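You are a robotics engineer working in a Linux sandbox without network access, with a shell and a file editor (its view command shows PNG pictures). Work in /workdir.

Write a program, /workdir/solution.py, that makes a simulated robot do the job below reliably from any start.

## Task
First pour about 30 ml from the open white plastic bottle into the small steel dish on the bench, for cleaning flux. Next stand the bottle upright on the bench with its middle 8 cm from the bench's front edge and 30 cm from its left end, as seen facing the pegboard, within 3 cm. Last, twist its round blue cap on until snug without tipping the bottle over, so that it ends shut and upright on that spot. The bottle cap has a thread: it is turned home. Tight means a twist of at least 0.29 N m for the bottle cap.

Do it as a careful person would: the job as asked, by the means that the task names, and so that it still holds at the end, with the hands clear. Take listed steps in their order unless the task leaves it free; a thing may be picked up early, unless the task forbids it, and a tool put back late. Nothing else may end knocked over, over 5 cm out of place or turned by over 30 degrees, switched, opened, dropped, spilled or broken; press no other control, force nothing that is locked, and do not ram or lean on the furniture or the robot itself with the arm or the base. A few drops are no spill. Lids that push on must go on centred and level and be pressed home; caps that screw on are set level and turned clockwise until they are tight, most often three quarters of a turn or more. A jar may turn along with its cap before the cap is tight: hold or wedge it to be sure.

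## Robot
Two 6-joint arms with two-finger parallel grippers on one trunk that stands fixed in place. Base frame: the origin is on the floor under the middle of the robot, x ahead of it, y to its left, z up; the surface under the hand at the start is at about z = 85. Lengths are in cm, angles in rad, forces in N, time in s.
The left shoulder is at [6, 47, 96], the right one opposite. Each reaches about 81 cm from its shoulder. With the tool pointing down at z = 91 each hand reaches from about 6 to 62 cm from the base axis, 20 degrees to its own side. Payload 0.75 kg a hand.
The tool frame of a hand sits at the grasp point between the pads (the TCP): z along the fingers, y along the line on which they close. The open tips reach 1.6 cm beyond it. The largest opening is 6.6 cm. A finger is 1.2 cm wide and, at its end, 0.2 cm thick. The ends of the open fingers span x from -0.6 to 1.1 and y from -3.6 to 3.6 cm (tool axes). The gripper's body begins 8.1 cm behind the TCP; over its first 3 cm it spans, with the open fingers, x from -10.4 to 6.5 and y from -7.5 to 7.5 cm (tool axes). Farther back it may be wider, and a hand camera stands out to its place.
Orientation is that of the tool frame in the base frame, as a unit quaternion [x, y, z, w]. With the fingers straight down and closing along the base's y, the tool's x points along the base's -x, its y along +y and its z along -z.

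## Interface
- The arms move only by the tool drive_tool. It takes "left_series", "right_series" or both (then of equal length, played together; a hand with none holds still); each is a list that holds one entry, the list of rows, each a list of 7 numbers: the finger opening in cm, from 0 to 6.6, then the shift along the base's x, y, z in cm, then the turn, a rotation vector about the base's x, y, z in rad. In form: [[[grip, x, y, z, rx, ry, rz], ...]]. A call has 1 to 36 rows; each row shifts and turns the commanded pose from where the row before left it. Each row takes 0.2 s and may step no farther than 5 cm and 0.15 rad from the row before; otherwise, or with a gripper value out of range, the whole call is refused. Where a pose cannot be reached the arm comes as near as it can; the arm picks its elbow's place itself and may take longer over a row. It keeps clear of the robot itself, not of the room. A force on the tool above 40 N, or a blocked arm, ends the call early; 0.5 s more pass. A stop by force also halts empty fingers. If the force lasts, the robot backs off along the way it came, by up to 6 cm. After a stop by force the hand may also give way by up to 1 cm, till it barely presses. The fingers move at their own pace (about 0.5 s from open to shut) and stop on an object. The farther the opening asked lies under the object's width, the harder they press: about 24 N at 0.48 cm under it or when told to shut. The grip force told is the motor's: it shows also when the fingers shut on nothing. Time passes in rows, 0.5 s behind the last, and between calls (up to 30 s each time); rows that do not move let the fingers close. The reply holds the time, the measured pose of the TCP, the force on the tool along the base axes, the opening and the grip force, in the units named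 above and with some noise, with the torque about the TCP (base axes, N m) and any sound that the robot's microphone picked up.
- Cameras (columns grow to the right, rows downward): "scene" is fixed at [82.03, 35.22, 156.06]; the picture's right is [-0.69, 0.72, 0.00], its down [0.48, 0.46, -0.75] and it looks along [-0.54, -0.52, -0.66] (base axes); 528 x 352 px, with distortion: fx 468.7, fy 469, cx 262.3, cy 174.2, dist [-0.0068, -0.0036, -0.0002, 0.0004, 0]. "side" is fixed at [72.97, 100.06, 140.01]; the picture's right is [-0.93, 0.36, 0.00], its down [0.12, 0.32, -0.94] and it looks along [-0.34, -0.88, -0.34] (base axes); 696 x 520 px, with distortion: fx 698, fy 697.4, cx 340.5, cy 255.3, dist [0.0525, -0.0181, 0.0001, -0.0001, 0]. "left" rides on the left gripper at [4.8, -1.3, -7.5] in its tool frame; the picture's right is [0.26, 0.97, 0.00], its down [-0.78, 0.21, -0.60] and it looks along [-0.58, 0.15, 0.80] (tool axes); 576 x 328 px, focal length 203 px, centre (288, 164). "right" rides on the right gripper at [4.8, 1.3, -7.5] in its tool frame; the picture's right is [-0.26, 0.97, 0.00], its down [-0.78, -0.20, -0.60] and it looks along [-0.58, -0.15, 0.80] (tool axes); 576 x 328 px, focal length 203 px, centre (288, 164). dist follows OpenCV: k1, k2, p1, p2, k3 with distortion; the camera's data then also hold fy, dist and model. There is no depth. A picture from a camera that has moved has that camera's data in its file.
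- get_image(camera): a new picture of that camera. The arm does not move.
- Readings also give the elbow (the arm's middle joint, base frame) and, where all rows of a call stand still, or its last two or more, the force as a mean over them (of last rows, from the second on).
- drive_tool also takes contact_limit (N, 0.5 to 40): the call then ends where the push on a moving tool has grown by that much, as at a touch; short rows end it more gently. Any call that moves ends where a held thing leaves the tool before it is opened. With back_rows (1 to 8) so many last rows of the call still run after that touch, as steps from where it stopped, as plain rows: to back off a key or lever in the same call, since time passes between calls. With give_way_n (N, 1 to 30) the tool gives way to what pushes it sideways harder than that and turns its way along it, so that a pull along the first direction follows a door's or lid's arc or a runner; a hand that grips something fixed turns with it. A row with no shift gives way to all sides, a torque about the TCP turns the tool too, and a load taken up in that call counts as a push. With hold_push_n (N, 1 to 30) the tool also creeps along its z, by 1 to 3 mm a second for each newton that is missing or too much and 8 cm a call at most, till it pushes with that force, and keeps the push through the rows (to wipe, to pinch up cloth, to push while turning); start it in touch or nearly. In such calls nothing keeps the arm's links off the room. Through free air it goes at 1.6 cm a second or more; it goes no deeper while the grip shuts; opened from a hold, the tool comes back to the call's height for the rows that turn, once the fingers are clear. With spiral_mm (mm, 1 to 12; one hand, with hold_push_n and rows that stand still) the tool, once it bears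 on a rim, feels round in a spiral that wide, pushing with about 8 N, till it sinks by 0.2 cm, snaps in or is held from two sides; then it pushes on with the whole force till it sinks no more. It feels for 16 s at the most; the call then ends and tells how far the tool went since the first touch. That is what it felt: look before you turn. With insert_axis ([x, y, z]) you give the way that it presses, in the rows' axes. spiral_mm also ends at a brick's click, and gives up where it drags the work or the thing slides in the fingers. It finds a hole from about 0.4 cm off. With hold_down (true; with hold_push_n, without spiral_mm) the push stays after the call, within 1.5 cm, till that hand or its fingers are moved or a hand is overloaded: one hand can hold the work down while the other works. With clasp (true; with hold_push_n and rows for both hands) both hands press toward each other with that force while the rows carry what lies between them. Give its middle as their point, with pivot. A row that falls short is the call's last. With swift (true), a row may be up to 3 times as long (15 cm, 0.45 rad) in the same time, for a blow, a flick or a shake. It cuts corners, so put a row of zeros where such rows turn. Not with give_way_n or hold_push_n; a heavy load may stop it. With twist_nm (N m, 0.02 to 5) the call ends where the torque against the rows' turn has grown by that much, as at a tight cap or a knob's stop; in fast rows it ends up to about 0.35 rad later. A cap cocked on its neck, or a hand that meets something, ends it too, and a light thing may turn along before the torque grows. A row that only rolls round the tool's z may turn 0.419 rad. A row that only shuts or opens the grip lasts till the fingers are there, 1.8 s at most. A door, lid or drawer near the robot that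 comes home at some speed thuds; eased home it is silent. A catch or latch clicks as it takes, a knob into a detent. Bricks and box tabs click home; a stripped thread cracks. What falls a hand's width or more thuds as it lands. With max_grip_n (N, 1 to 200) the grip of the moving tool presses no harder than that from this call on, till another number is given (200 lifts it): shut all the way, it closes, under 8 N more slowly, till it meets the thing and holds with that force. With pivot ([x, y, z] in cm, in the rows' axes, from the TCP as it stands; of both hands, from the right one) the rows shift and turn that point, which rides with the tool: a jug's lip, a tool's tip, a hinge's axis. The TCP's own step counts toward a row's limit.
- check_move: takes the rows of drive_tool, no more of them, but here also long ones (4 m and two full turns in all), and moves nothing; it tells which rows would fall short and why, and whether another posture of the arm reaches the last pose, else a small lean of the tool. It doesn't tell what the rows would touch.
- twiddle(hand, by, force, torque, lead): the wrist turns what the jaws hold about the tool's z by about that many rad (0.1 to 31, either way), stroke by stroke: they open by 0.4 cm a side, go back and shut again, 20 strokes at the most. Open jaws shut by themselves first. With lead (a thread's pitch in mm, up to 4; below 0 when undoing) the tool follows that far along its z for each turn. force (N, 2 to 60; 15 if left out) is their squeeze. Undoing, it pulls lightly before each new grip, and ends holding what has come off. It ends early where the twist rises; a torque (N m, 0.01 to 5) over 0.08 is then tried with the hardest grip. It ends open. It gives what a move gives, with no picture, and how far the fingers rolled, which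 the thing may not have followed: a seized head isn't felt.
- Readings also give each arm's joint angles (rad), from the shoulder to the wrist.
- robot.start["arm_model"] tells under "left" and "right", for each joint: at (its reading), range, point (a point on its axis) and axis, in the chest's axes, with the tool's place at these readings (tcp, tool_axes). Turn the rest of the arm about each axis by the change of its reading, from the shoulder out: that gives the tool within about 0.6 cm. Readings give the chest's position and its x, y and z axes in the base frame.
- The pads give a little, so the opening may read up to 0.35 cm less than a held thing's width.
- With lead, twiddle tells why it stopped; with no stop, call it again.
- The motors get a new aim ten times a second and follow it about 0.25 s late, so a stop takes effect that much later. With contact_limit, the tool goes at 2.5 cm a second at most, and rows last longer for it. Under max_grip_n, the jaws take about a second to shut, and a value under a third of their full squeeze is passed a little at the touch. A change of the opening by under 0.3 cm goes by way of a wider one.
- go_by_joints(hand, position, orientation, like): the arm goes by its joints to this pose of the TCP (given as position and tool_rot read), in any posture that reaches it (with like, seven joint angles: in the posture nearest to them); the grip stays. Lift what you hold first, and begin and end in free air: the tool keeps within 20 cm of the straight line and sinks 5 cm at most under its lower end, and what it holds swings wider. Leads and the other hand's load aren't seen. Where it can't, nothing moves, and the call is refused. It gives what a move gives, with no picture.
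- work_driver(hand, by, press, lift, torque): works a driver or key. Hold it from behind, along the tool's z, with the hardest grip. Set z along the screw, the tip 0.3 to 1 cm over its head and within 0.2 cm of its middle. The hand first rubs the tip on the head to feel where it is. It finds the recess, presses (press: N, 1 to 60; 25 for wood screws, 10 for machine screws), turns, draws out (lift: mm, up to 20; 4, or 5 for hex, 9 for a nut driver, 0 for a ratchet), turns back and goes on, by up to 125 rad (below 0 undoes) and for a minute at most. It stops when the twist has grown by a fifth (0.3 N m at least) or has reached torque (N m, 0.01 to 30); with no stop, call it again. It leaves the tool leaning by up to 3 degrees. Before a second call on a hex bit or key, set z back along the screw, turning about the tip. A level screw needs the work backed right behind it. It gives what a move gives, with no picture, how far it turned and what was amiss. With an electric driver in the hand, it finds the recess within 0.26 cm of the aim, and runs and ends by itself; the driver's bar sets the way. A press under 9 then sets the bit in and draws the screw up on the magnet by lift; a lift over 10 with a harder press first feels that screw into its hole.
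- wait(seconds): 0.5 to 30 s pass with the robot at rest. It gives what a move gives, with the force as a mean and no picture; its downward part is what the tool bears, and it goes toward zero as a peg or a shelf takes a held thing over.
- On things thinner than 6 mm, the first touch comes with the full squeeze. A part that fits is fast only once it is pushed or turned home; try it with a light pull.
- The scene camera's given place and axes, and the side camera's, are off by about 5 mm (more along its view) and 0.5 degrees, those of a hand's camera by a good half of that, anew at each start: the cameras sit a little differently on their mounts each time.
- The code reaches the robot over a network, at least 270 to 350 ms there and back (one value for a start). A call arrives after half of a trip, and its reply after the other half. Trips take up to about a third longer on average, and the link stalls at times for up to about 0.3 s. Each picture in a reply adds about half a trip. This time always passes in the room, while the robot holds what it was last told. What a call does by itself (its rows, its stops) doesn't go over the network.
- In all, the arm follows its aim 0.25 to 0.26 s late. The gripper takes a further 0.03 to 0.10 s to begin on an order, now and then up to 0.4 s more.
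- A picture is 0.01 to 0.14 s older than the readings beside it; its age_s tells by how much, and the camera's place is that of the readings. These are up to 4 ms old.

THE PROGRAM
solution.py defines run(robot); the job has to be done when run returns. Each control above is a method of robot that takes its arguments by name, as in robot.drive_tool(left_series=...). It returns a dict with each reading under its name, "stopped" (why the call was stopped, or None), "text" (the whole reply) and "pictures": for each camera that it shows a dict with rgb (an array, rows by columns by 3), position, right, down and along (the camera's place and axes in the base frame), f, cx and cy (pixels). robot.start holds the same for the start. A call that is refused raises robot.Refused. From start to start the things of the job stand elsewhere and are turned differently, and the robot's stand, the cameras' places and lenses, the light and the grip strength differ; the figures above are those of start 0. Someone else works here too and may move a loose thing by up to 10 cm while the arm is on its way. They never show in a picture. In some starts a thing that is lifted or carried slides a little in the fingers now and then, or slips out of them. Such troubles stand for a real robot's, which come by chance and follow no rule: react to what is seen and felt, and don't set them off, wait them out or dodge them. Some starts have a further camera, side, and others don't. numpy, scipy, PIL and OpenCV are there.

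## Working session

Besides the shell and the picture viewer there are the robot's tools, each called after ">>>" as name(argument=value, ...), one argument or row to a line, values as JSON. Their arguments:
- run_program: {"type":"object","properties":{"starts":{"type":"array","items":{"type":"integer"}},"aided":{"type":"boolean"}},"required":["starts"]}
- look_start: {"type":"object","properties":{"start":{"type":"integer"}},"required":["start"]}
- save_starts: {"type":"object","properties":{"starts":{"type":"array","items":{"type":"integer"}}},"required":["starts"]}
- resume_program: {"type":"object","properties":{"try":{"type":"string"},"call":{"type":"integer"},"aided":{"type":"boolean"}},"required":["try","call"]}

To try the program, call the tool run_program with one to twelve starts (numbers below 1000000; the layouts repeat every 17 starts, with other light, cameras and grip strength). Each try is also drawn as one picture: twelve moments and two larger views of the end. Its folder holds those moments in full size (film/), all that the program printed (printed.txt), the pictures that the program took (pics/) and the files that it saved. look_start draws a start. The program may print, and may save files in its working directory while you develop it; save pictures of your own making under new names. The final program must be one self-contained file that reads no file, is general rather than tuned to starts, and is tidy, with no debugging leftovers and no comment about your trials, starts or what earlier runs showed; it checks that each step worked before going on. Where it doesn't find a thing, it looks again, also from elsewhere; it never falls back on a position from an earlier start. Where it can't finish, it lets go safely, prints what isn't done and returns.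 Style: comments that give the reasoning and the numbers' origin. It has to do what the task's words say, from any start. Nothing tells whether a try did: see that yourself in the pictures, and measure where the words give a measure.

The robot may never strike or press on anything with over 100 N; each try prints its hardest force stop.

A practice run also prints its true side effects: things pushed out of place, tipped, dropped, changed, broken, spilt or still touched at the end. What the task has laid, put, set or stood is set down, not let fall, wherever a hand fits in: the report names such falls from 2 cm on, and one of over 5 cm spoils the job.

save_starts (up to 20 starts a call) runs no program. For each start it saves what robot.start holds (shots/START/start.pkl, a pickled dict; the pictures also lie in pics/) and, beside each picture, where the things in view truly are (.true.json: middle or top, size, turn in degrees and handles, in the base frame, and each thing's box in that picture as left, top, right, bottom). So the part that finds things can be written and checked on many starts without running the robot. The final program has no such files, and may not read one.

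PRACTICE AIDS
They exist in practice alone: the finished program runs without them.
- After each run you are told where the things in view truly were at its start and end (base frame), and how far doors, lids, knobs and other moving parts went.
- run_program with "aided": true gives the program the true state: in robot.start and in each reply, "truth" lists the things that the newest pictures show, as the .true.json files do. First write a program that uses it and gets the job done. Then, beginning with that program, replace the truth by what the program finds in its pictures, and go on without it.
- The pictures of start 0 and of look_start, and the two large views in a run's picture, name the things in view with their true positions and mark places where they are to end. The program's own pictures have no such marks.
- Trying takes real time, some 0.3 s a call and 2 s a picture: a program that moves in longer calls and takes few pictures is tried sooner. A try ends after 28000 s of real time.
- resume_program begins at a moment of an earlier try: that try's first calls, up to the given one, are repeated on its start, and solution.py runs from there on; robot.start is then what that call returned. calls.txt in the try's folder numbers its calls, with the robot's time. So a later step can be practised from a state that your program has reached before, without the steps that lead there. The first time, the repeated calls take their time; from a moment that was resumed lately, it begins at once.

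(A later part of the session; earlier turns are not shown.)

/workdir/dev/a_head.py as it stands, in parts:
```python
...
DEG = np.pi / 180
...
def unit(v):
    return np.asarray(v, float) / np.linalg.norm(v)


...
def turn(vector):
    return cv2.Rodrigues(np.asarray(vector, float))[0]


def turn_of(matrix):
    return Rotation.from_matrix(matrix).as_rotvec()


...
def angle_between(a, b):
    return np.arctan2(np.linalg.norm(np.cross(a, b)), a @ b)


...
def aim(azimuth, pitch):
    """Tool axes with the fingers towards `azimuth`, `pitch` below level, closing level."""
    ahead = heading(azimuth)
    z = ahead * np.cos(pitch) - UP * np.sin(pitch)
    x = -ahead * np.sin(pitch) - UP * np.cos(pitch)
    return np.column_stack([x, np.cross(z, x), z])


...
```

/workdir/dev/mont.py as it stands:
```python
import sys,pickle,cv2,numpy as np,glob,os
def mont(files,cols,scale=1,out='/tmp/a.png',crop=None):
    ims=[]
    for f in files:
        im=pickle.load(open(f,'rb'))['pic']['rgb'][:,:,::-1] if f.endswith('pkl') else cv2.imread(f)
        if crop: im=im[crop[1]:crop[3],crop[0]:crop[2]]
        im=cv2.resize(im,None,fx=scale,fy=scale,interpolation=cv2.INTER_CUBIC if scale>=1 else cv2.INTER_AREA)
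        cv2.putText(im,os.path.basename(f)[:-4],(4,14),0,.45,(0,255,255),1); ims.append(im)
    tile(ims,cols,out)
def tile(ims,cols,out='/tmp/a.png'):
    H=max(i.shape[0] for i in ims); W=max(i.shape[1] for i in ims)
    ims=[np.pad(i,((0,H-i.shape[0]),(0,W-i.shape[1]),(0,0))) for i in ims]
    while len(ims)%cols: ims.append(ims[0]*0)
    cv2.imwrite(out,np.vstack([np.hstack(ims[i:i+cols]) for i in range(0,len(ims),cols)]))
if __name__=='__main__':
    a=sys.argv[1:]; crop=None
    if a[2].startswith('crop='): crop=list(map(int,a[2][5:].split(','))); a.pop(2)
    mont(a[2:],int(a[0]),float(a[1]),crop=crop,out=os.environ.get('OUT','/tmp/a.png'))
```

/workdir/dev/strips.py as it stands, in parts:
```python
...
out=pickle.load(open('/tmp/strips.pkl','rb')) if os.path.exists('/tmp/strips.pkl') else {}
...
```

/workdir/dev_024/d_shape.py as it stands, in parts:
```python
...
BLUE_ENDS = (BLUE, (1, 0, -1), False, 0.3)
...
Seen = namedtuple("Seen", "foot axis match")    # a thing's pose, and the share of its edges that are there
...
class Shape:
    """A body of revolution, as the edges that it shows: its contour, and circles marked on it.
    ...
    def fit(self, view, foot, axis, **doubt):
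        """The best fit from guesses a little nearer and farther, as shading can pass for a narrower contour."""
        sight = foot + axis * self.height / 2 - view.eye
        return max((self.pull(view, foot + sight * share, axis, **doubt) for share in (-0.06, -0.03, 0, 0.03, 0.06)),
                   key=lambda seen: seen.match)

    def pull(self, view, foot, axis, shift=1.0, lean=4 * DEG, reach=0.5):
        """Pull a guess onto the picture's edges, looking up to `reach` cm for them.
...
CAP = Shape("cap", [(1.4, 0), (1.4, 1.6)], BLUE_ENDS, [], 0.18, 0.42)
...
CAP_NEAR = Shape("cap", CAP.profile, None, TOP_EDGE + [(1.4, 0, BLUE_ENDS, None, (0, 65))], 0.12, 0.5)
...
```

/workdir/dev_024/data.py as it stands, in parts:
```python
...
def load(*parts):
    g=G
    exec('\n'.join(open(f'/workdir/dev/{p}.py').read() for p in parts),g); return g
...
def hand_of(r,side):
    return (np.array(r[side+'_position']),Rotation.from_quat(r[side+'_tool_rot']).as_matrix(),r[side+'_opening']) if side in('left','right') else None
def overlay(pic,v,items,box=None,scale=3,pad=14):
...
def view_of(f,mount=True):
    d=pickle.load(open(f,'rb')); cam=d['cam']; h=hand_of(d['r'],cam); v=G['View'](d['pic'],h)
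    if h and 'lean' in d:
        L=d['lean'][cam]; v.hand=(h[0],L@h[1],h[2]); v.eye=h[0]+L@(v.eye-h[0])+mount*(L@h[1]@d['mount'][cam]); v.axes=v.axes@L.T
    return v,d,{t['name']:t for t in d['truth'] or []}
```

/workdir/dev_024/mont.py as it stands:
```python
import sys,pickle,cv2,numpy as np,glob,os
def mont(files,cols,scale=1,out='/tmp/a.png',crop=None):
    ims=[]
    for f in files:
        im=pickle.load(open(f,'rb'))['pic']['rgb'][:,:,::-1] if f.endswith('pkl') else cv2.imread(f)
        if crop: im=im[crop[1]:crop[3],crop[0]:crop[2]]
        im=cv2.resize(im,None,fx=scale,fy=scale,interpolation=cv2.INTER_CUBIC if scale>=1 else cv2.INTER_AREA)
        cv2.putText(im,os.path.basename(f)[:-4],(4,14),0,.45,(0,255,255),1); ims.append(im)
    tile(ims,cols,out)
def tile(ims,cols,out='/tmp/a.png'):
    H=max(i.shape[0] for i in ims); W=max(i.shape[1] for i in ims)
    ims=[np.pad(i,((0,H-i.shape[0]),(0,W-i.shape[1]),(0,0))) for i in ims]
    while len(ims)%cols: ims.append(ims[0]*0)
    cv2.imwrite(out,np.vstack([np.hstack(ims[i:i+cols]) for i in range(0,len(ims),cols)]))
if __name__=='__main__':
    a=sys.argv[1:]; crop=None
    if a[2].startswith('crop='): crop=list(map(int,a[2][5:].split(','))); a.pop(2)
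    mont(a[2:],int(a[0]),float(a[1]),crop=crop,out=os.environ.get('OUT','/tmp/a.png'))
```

```bash
cd /workdir && cat > dev/capt.py <<'E'
import sys; sys.path.insert(0,'/workdir/dev')
from lv2 import *
C=pickle.load(open('/tmp/capset.pkl','rb'))
SIL=Shape("cap", CAP.profile, None, [(1.38, 1.57, BLUE_ENDS, None, (70, 180)),(1.4, 0, BLUE_ENDS, None, (0, 65))], 0.12, 0.5)
SIL2=Shape("cap", CAP.profile, BLUE_ENDS, [], 0.12, 0.5)
V={'near fit':lambda v,f,a:CAP_NEAR.fit(v,f,a,lean=1.5*DEG),
 'near pull':lambda v,f,a:CAP_NEAR.pull(v,f,a,shift=.1,lean=DEG,reach=.15),
 'near stiff':lambda v,f,a:CAP_NEAR.pull(v,f,a,shift=.04,lean=.5*DEG,reach=.15),
 'sil pull':lambda v,f,a:SIL.pull(v,f,a,shift=.1,lean=DEG,reach=.15),
 'sil stiff':lambda v,f,a:SIL.pull(v,f,a,shift=.04,lean=.5*DEG,reach=.15),
 'sil2 stiff':lambda v,f,a:SIL2.pull(v,f,a,shift=.04,lean=.5*DEG,reach=.15)}
R={k:[] for k in V}
for run,seq in C.items():
    views=[view_of(s[0])[0] for s in seq]
    for k,fn in V.items():
        foot,axis=seq[0][2],unit(seq[0][3]); ref=None
        for v,s in zip(views,seq):
            place,rot,_=v.hand; x=fn(v,place+rot@foot,rot@axis); foot,axis=(x.foot-place)@rot,x.axis@rot
            if ref is None: ref=foot,axis,x.match; u=unit((x.foot-v.eye)@rot); continue
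            d=foot-ref[0]; al=d@u; R[k].append((al,np.linalg.norm(d-al*u),angle_between(axis,ref[1])/DEG,x.match/ref[2],x.match,s[1]=='seat'))
for k,r in R.items():
    r=np.array(r); r=r[r[:,5]>0]
    print('%-11s along mean %.2f sd %.2f max %.2f | across mean %.3f max %.2f | tilt mean %.1f max %.1f | ratio min %.2f | match min %.2f mean %.2f'%(k,r[:,0].mean(),r[:,0].std(),abs(r[:,0]).max(),r[:,1].mean(),r[:,1].max(),r[:,2].mean(),r[:,2].max(),r[:,3].min(),r[:,4].min(),r[:,4].mean()))
E
time python3 dev/capt.py
```

```text
near fit    along mean 0.08 sd 0.23 max 1.62 | across mean 0.152 max 0.57 | tilt mean 1.5 max 4.2 | ratio min 0.35 | match min 0.28 mean 0.74
near pull   along mean 0.09 sd 0.10 max 0.28 | across mean 0.147 max 0.32 | tilt mean 1.2 max 3.6 | ratio min 0.10 | match min 0.08 mean 0.73
near stiff  along mean 0.03 sd 0.05 max 0.21 | across mean 0.132 max 0.29 | tilt mean 0.5 max 1.6 | ratio min 0.06 | match min 0.05 mean 0.68
sil pull    along mean 0.09 sd 0.10 max 0.30 | across mean 0.145 max 0.31 | tilt mean 0.4 max 1.4 | ratio min 0.09 | match min 0.07 mean 0.75
sil stiff   along mean 0.03 sd 0.05 max 0.24 | across mean 0.126 max 0.29 | tilt mean 0.2 max 0.5 | ratio min 0.02 | match min 0.02 mean 0.67
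sil2 stiff  along mean 0.07 sd 0.04 max 0.19 | across mean 0.129 max 0.28 | tilt mean 0.2 max 0.5 | ratio min 0.07 | match min 0.05 mean 0.59
real	0m32.815s
user	0m31.801s
sys	0m0.357s
```

```bash
cd /workdir && cat > dev/capt2.py <<'E'
import sys; sys.path.insert(0,'/workdir/dev')
from lv2 import *
from mont import tile
C=pickle.load(open('/tmp/capset.pkl','rb'))
SIL=Shape("cap", CAP.profile, None, [(1.38, 1.57, BLUE_ENDS, None, (70, 180)),(1.4, 0, BLUE_ENDS, None, (0, 65))], 0.12, 0.5)
ims=[]
for run,seq in C.items():
    foot,axis=seq[0][2],unit(seq[0][3]); prev=None; shown=0
    for s in seq:
        v,d,T=view_of(s[0]); place,rot,op=v.hand; x=SIL.pull(v,place+rot@foot,rot@axis,shift=.1,lean=DEG,reach=.15)
        y=SIL.pull(v,place+rot@foot,rot@axis,shift=.15,lean=DEG,reach=.5)
        if x.match<0.6:
            print(run,s[0][-22:],np.round(foot,2),'->',np.round((x.foot-place)@rot,2),round(x.match,2),'| wide',np.round((y.foot-place)@rot,2),round(y.match,2),'| logged',s[2],s[4],op)
            if not shown: ims+=[overlay(prev[0]['pic'],prev[1],[(SIL,prev[2])],box=(240,90,340,190),scale=3.5),overlay(d['pic'],v,[(SIL,Seen(place+rot@foot,rot@axis,0))],box=(240,90,340,190),scale=3.5)]; shown=1
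        x=y; foot,axis=(x.foot-place)@rot,x.axis@rot; prev=d,v,x
tile(ims[:12],4)
E
python3 dev/capt2.py
```

```text
025_start218 18/p073_right_seat.pkl [0.04 0.06 1.73] -> [-0.08 -0.09  1.54] 0.44 | wide [ 0.02 -0.16  1.33] 0.74 | logged [ 0.08 -0.17  1.26] 0.77 2.62
036_start303 03/p066_right_seat.pkl [-0.07  0.01  1.89] -> [-0.04  0.04  1.91] 0.07 | wide [ 0.35 -0.41  2.29] 0.32 | logged [-0.   -0.35  2.9 ] 0.66 2.65
036_start303 03/p067_right_seat.pkl [ 0.35 -0.41  2.29] -> [ 0.34 -0.34  2.28] 0.12 | wide [ 0.64 -0.35  2.39] 0.22 | logged [-0.22 -0.2   1.9 ] 0.74 2.65
036_start303 03/p068_right_seat.pkl [ 0.64 -0.35  2.39] -> [ 0.66 -0.36  2.4 ] 0.05 | wide [ 0.27 -0.35  2.22] 0.18 | logged [-0.31 -0.21  2.02] 0.69 2.65
036_start303 03/p069_right_seat.pkl [ 0.27 -0.35  2.22] -> [ 0.22 -0.31  2.21] 0.21 | wide [-0.24 -0.16  2.  ] 0.65 | logged [-0.26 -0.16  1.98] 0.67 2.65
```

View /tmp/a.png

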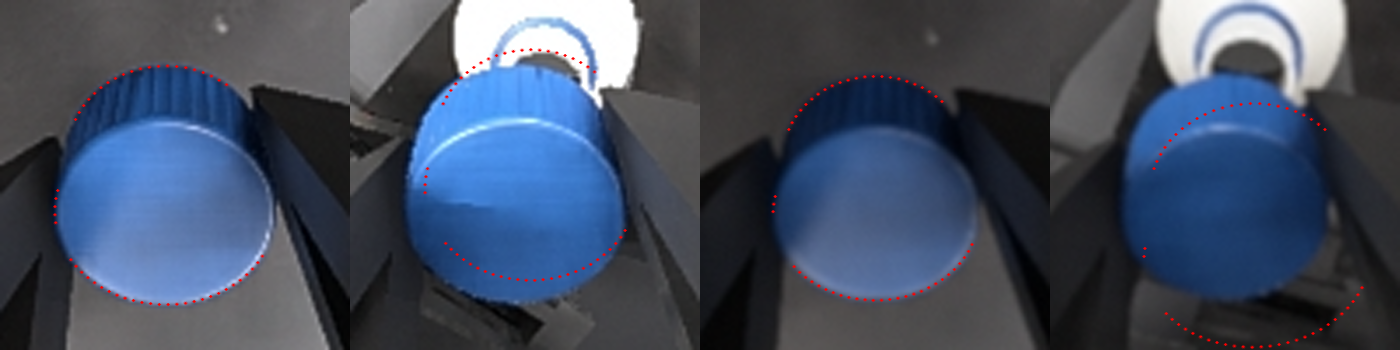

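```bash
cd /workdir && cat > dev/stale.py <<'E'
import sys; sys.path.insert(0,'/workdir/dev')
from lv2 import *
import collections
R=collections.defaultdict(list)
for d in sorted(glob.glob('runs/025_*')+glob.glob('runs/036_*')):
    ref={}
    rows=[]
    for f in sorted(glob.glob(d+'/p*_left_*.pkl')+glob.glob(d+'/p*_right_*.pkl')):
        x=pickle.load(open(f,'rb')); c=x['cam']; p=x['pic']; place,rot,_=hand_of(x['r'],c)
        A=np.array([p[k] for k in('right','down','along')]); rows.append((c,f,(p['position']-place)@rot,A@rot))
    for c in('left','right'):
        rr=[r for r in rows if r[0]==c]; e=np.median([r[2] for r in rr],0); A=Rotation.from_matrix(np.median([r[3] for r in rr],0)).as_matrix()
        if d.endswith('303'): print(c,e,A)
        for r in rr:
            B=Rotation.from_matrix(r[3]).as_matrix(); Rr=B.T@A; tcp=r[2]-Rr@e
            R[c,r[1].split('_')[-1][:-4]].append((np.linalg.norm(tcp),np.linalg.norm(turn_of(Rr))/DEG))
for k,v in sorted(R.items()):
    v=np.array(v); print(k,len(v),'tcp median %.3f p90 %.3f max %.2f | deg median %.2f p90 %.2f max %.2f'%(*np.percentile(v[:,0],[50,90,100]),*np.percentile(v[:,1],[50,90,100])))
E
python3 dev/stale.py; grep -n "get_image" dev/lib0.py dev/rig_dev.py dev/e1.py | head -5; grep -h "picture\|get_image" runs/00[1-3]*/printed.txt | head -5
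```

```text
left [ 4.81076594 -1.28574111 -7.4564844 ] [[ 0.25614883  0.96663654  0.00125323]
 [-0.77584817  0.20636484 -0.5962157 ]
 [-0.57658251  0.15174764  0.80282331]]
right [ 4.75494048  1.34947101 -7.37526636] [[-0.25599133  0.96667857  0.00099354]
 [-0.77656775 -0.20503477 -0.59573758]
 [-0.57568304 -0.1532752   0.80317853]]
('left', 'dish') 42 tcp median 0.030 p90 0.049 max 0.11 | deg median 0.09 p90 0.16 max 0.34
('left', 'end') 14 tcp median 0.026 p90 0.038 max 0.07 | deg median 0.12 p90 0.16 max 0.18
('left', 'grasp') 139 tcp median 0.036 p90 0.075 max 0.17 | deg median 0.10 p90 0.18 max 0.46
('left', 'pour') 167 tcp median 0.026 p90 0.045 max 0.07 | deg median 0.09 p90 0.15 max 0.30
('left', 'stand') 31 tcp median 0.029 p90 0.074 max 0.12 | deg median 0.09 p90 0.17 max 0.22
('left', 'steady') 70 tcp median 0.028 p90 0.079 max 0.14 | deg median 0.12 p90 0.21 max 0.42
('left', 'survey') 14 tcp median 0.050 p90 0.117 max 0.14 | deg median 0.14 p90 0.23 max 0.46
('right', 'cap') 88 tcp median 0.129 p90 0.197 max 0.24 | deg median 0.10 p90 0.17 max 0.24
('right', 'dish') 42 tcp median 0.042 p90 0.095 max 0.12 | deg median 0.09 p90 0.14 max 0.26
('right', 'pour') 195 tcp median 0.050 p90 0.089 max 0.12 | deg median 0.08 p90 0.13 max 0.19
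('right', 'seat') 74 tcp median 0.204 p90 0.256 max 1.11 | deg median 0.16 p90 0.28 max 0.93
('right', 'stand') 38 tcp median 0.155 p90 0.274 max 0.29 | deg median 0.09 p90 0.18 max 0.27
('right', 'survey') 14 tcp median 0.111 p90 0.172 max 0.18 | deg median 0.11 p90 0.18 max 0.19
('right', 'turn') 56 tcp median 0.211 p90 0.263 max 0.29 | deg median 0.13 p90 0.23 max 0.28
dev/lib0.py:72:        r=s.robot.get_image(camera=cam); p=r['pictures'][cam]
dev/rig_dev.py:13:        r=s.robot.get_image(camera=cam); p=r['pictures'][cam]; s.truth=r.get('truth')
{'stopped': None, 'text': 'left hand would fall short: row 1, 2 (row 1: joint 5 at its end (1 is at the shoulder); short by 3.8 cm and 0.0 rad; no clear posture reaches the last pose from here)', 'left hand would fall short': 'row 1, 2 (row 1: joint 5 at its end (1 is at the shoulder); short by 3.8 cm and 0.0 rad; no clear posture reaches the last pose from here)', 'truth': [{'name': 'alcohol bottle', 'centre': [48.3, -4.0, 91.4], 'size': [5.2, 5.2, 12.8], 'yaw': 78.0, 'tilt': 0, 'foot_top_z': [85.0, 97.8]}, {'name': 'steel dish', 'centre': [37.6, 10.8, 86.6], 'size': [8.0, 7.8, 3.3], 'yaw': -155.0, 'tilt': 0, 'foot_top_z': [85.0, 88.3]}, {'name': 'bench left end', 'top': [46.0, 0.0, 85.0], 'size': [34.0, 26.0], 'yaw': -90.0}, {'name': 'bottle cap', 'centre': [35.0, -20.0, 85.8], 'size': [2.8, 2.8, 1.6], 'yaw': -90.0, 'tilt': 0, 'foot_top_z': [85.0, 86.6]}, {'name': 'spare memory chip', 'centre': [55.2, -16.5, 85.8], 'size': [2.0, 0.8, 0.7], 'yaw': -95.0, 'tilt': 0, 'foot_top_z': [85.5, 86.2]}, {'name': 'windowed chip', 'centre': [55.3, -22.2, 85.9], 'size': [3.7, 1.5, 0.7], 'yaw': -92.0, 'tilt': 0, 'foot_top_z': [85.5, 86.2]}, {'name': 'flux brush', 'centre': [54.2, -3.2, 86.0], 'size': [15.0, 1.8, 2.0], 'yaw': -86.0, 'tilt':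 0, 'foot_top_z': [85.0, 87.0]}, {'name': 'chip tray', 'centre': [57.2, -20.0, 85.4], 'size': [12.0, 8.4, 0.9], 'yaw': -90.0, 'tilt': 0, 'foot_top_z': [85.0, 85.9]}, {'name': 'tester socket lever', 'centre': [58.5, -31.1, 90.1], 'moves': 'turns', 'axis': [0.0, -1.0, 0.0], 'pivot': [58.5, -31.1, 88.3], 'now': 0.0, 'shut_open': [0.0, 85.0]}, {'name': 'spare memory chip', 'centre': [59.2, -16.5, 85.8], 'size': [2.0, 0.8, 0.7], 'yaw': -86.0, 'tilt': 0, 'foot_top_z': [85.5, 86.2]}, {'name': 'windowed chip', 'centre': [59.1, -22.2, 85.9], 'size': [3.7, 1.5, 0.7], 'yaw': -87.0, 'tilt': 0, 'foot_top_z': [85.5, 86.2]}, {'name': 'test key', 'centre': [59.2, -37.0, 87.8], 'handles': [[59.2, -37.0, 87.9]], 'moves': 'slides', 'axis': [0.0, 0.0, -1.0], 'now': -0.0, 'shut_open': [0.0, 0.2]}, {'name': 'memory chip tester', 'centre': [61.7, -34.0, 87.2], 'size': [10.0, 13.5, 4.4], 'yaw': -90.0, 'tilt': 0, 'foot_top_z': [85.0, 89.4]}, {'name': 'block battery', 'centre': [65.1, -26.4, 85.8], 'size': [4.5, 2.6, 1.7], 'yaw': -6.0, 'tilt': 0, 'foot_top_z': [85.0, 86.7]}, {'name': 'cartridge', 'centre': [65.9, -7.7, 86.0], 'size': [6.5, 2.1, 6.8], 'yaw': -85.0, 'tilt': 90, 'foot_top_z': [85.0, 87.1]}], 'pictures': {}}
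```

```bash
cd /workdir && cat > dev/stale2.py <<'E'
import sys; sys.path.insert(0,'/workdir/dev')
from lv2 import *
for d in ['runs/036_start303','runs/036_start301','runs/025_start218','runs/025_start204','runs/025_start210']:
  for c in('left','right'):
    A=[];b=[];F=[]
    for f in sorted(glob.glob(d+f'/p*_{c}_*.pkl')):
        x=pickle.load(open(f,'rb')); p=x['pic']; place,rot,_=hand_of(x['r'],c); A.append(np.hstack([rot,np.eye(3)])); b.append(p['position']-place); F.append(f[-20:])
    A=np.array(A);b=np.array(b);w=np.ones(len(A))
    for _ in range(5):
        s=np.linalg.lstsq((A*w[:,None,None]).reshape(-1,6),(b*w[:,None]).ravel(),rcond=None)[0]; r=b-A@s; n=np.linalg.norm(r,axis=1); w=1/(1+(n/.05)**2)
    print(d[5:],c,np.round(s,2),'res median %.3f p90 %.3f'%tuple(np.percentile(n,[50,90])),[(F[i],np.round(r[i],2).tolist()) for i in np.flatnonzero(n>.15)])
E
python3 dev/stale2.py; python3 - <<'E'
import pickle,numpy as np
s,log=pickle.load(open('/workdir/runs/036_start303/log.pkl','rb'))
for name,kw,r in log:
    if 279<r['time_s']<304: 
        rows=np.array(kw.get('right_series',[[[0]*7]])[0]); print(r['time_s'],len(rows),np.round(rows[:,1:].sum(0),2),'last',np.round(rows[-1,1:],3),r['right_position'],r['right_joint angles'],r['right_wrist_force'])
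E
```

```text
036_start303 left [ 4.82 -1.27 -7.46  0.01 -0.02  0.01] res median 0.026 p90 0.051 []
036_start303 right [ 4.82  1.27 -7.46 -0.05  0.16 -0.05] res median 0.013 p90 0.052 [('/p066_right_seat.pkl', [0.21, 0.35, -1.04])]
036_start301 left [ 4.82 -1.28 -7.45 -0.    0.    0.02] res median 0.030 p90 0.062 [('/p013_left_grasp.pkl', [0.04, 0.04, 0.14])]
036_start301 right [ 4.82  1.28 -7.46 -0.01 -0.12 -0.04] res median 0.024 p90 0.040 []
025_start218 left [ 4.82 -1.3  -7.46  0.    0.02  0.01] res median 0.027 p90 0.058 []
025_start218 right [ 4.82  1.28 -7.5   0.04  0.13 -0.07] res median 0.023 p90 0.058 [('/p073_right_seat.pkl', [-0.05, -0.09, 0.57])]
025_start204 left [ 4.83 -1.27 -7.45  0.   -0.01  0.01] res median 0.030 p90 0.046 []
025_start204 right [ 4.83  1.29 -7.48  0.05  0.1  -0.06] res median 0.028 p90 0.052 []
025_start210 left [ 4.82 -1.28 -7.46  0.    0.01  0.02] res median 0.028 p90 0.058 []
025_start210 right [ 4.82  1.28 -7.47 -0.04 -0.13 -0.04] res median 0.027 p90 0.043 []
279.5 2 [-0.01 -0.02  0.85 -0.   -0.   -0.  ] last [-0.006 -0.009  0.426 -0.    -0.    -0.   ] [29.46, -9.57, 88.99] [0.977, 0.387, 0.0, 1.618, 0.082, 1.133, 1.929] [0.2, 0.7, -9.3]
282.7 9 [-0.21 -0.32 14.79 -0.    0.   -0.  ] last [ 0.002  0.005  0.415 -0.002  0.001 -0.   ] [29.63, -9.28, 103.83] [0.977, 0.293, 0.0, 1.251, 0.075, 1.59, 1.963] [0.2, 1.5, -7.6]
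290.8 36 [ 1.56  8.11  1.51  0.22 -0.24  3.45] last [ 0.009  0.2    0.071  0.006 -0.013  0.116] [31.34, -1.34, 106.94] [1.037, 0.717, 0.0, 0.436, 0.077, 1.957, -1.396] [-12.7, -22.1, -10.9]
293.7 18 [-0.08  1.81  0.56  0.06 -0.15  1.2 ] last [-0.001  0.006  0.002  0.    -0.001  0.005] [31.18, -0.08, 106.2] [1.059, 0.841, 0.0, 0.223, 0.058, 2.044, -2.243] [-0.3, -1.3, 0.1]
298.9 7 [-0.62  0.13 -3.9  -0.03  0.04  0.35] last [-0.039 -0.001 -0.196 -0.002  0.002  0.02 ] [30.68, 0.1, 102.23] [1.056, 0.761, 0.0, 0.524, 0.091, 1.888, -2.595] [0.0, 0.1, -2.8]
300.9 6 [ 0.1  -0.53  2.14  0.02 -0.04 -0.  ] last [ 0.076 -0.054  0.077  0.001 -0.002 -0.   ] [30.58, -0.14, 103.58] [1.063, 0.752, 0.0, 0.492, 0.068, 1.915, -2.592] [-2.5, -2.2, -7.7]
302.9 6 [-0.05  0.15 -1.43 -0.02  0.01  0.  ] last [ 0.076 -0.054  0.077  0.001 -0.002 -0.   ] [30.46, -0.02, 102.09] [1.065, 0.757, 0.0, 0.534, 0.072, 1.89, -2.599] [-1.7, -2.0, -8.8]
```

```bash
cd /workdir && cat > dev/told.py <<'E'
import sys; sys.path.insert(0,'/workdir/dev')
from lv2 import *
for d in sorted(glob.glob('runs/025_*')+glob.glob('runs/036_*')+glob.glob('runs/024_*')) if len(sys.argv)<2 else sorted(glob.glob('runs/'+sys.argv[1]+'_*')):
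    s,log=pickle.load(open(d+'/log.pkl','rb')); told=aim(0,np.pi/2); prev=s; out=[]; mn=(9,)
    for name,kw,r in log:
        M0=Rotation.from_quat(prev['right_tool_rot']).as_matrix(); M=Rotation.from_quat(r['right_tool_rot']).as_matrix(); E0=turn_of(told@M0.T)/DEG
        if 'right_series' in kw:
            D=np.eye(3)
            for row in kw['right_series'][0]: D=turn(row[4:])@D
            told=D@told
            if r['stopped']: told=M
            q,q0=r['right_joint angles'],prev['right_joint angles']
            if abs(q[6]-q0[6])>2.5 and not kw.get('hold_push_n'): out.append('%d:E%.1f/err%.1f'%(r['time_s'],np.hypot(*E0[:2]),angle_between(M[:,2],(D@M0)[:,2])/DEG))
            mn=min(mn,(q[3],round(r['time_s']),q[5],r['right_position']))
        prev=r
    print(d[5:8]+d[14:],*out,'| min elbow',mn)
E
python3 dev/told.py; for d in runs/025_* runs/036_* runs/024_*; do grep -h " mouth " $d/notes.txt | sed 's/, /,/g' | awk 'NR==1{c=$9} NR==2{print c,$5}'; done | python3 -c "
import sys,numpy as np
D=np.array([np.array(eval(l.split()[1]))-np.array(eval(l.split()[0]))+[0,0,8] for l in sys.stdin]); print(D.mean(0).round(2),D.std(0).round(2),D.min(0).round(2),D.max(0).round(2))"
```

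```text
024101 297:E2.3/err4.0 | min elbow (0.232, 300, 2.032, [30.24, 0.35, 107.1])
024102 257:E2.4/err3.7 | min elbow (0.62, 262, 1.993, [36.58, -9.12, 107.41])
024103 | min elbow (0.349, 238, 2.075, [34.87, -4.94, 106.95])
024104 318:E2.1/err3.5 | min elbow (0.435, 322, 2.018, [32.04, -3.03, 106.73])
024105 | min elbow (1.381, 5, 1.836, [25.02, -20.02, 113.53])
024106 | min elbow (0.67, 274, 1.873, [30.62, -2.99, 106.7])
024107 | min elbow (0.325, 266, 2.112, [30.63, -2.87, 107.08])
024108 203:E3.1/err4.5 268:E2.0/err3.3 | min elbow (0.942, 268, 1.84, [28.54, -7.0, 106.73])
024109 | min elbow (0.735, 259, 1.852, [30.58, -3.69, 106.22])
024110 273:E2.1/err3.4 | min elbow (1.052, 278, 1.806, [29.86, -9.96, 107.55])
024111 | min elbow (0.833, 255, 1.881, [35.33, -10.18, 107.69])
024112 | min elbow (0.782, 259, 1.852, [29.45, -4.23, 106.96])
025204 | min elbow (0.723, 313, 1.897, [36.59, -8.88, 107.2])
025205 | min elbow (0.393, 273, 2.042, [34.67, -4.5, 106.23])
025207 | min elbow (0.688, 281, 1.929, [30.53, -4.61, 106.93])
025210 228:E3.3/err4.8 300:E2.4/err3.5 | min elbow (0.949, 300, 1.833, [28.06, -6.81, 107.16])
025212 | min elbow (1.129, 287, 1.749, [29.69, -10.86, 108.23])
025213 228:E3.2/err5.2 301:E2.3/err3.4 | min elbow (0.853, 302, 1.899, [34.7, -10.41, 107.08])
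025215 | min elbow (0.792, 295, 1.841, [30.75, -4.99, 107.13])
025216 329:E2.7/err3.8 | min elbow (0.635, 333, 1.927, [31.25, -4.02, 106.94])
025217 229:E3.3/err4.6 | min elbow (0.197, 301, 2.079, [31.32, -0.58, 105.82])
025218 337:E2.3/err3.6 | min elbow (0.195, 342, 2.059, [30.46, 0.42, 105.28])
025219 | min elbow (0.892, 292, 1.772, [28.9, -4.33, 106.3])
025220 | min elbow (0.3, 310, 1.944, [31.65, 0.82, 106.75])
036301 293:E2.5/err3.6 | min elbow (0.73, 297, 1.885, [30.15, -4.22, 106.69])
036303 290:E2.3/err3.4 | min elbow (0.223, 294, 2.044, [31.18, -0.08, 106.2])
[-0.13 -0.31  1.36] [0.97 0.88 0.75] [-1.47 -2.29 -0.17] [1.94 1.34 3.37]
```

```bash
cd /workdir; ls; wc -l dev/*.py; cat final.sh dev.sh mk.sh
```

```text
__pycache__
dev
dev.sh
dev_024
final.sh
mk.sh
nt.sh
pics
pnp.py
runs
shots
solution.py
start0
tab.py
    71 dev/a_head.py
   316 dev/b_arm.py
    66 dev/c_view.py
    47 dev/cal.py
    13 dev/capset.py
    23 dev/capt.py
    16 dev/capt2.py
    36 dev/carry_t.py
    77 dev/d2_bench.py
   221 dev/d_shape.py
    34 dev/data.py
    27 dev/e1.py
    21 dev/e10.py
    27 dev/e11.py
    20 dev/e12.py
    21 dev/e13.py
    12 dev/e14.py
    26 dev/e15.py
    13 dev/e16.py
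    14 dev/e17.py
    21 dev/e2.py
    14 dev/e3.py
    18 dev/e4.py
    80 dev/e5.py
    12 dev/e6.py
    11 dev/e7.py
    31 dev/e8.py
    16 dev/e9.py
   808 dev/f_job.py
    26 dev/fric.py
    13 dev/gauge.py
    20 dev/jl.py
    17 dev/jm.py
     6 dev/lg.py
    82 dev/lib0.py
    20 dev/lv.py
    22 dev/lv2.py
    10 dev/margins.py
    18 dev/mont.py
    22 dev/reach.py
    14 dev/reach2.py
    25 dev/reach3.py
    13 dev/rect.py
    22 dev/rig_dev.py
    24 dev/st1.py
    18 dev/st2.py
    17 dev/st3.py
    18 dev/stale.py
    11 dev/stale2.py
    29 dev/stiff.py
    36 dev/strips.py
     6 dev/sub.py
    13 dev/t303.py
    17 dev/t303b.py
    19 dev/t303c.py
    11 dev/t303d.py
    16 dev/told.py
    54 dev/x_seat.py
    30 dev/y_gauge.py
    35 dev/z_dev.py
  2796 total
#!/bin/sh
cd /workdir/dev; cat a_head.py c_view.py d_shape.py d2_bench.py b_arm.py f_job.py | grep -v '# DEV$' > ../solution.py
cd ..; python3 -m py_compile solution.py && wc solution.py
#!/bin/sh
cd /workdir; ./mk.sh a_head c_view d_shape d2_bench b_arm f_job z_dev
#!/bin/sh
# ./mk.sh part... -> solution.py
cd /workdir/dev; for p in "$@"; do cat $p.py; done > ../solution.py; python3 -m py_compile ../solution.py
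```

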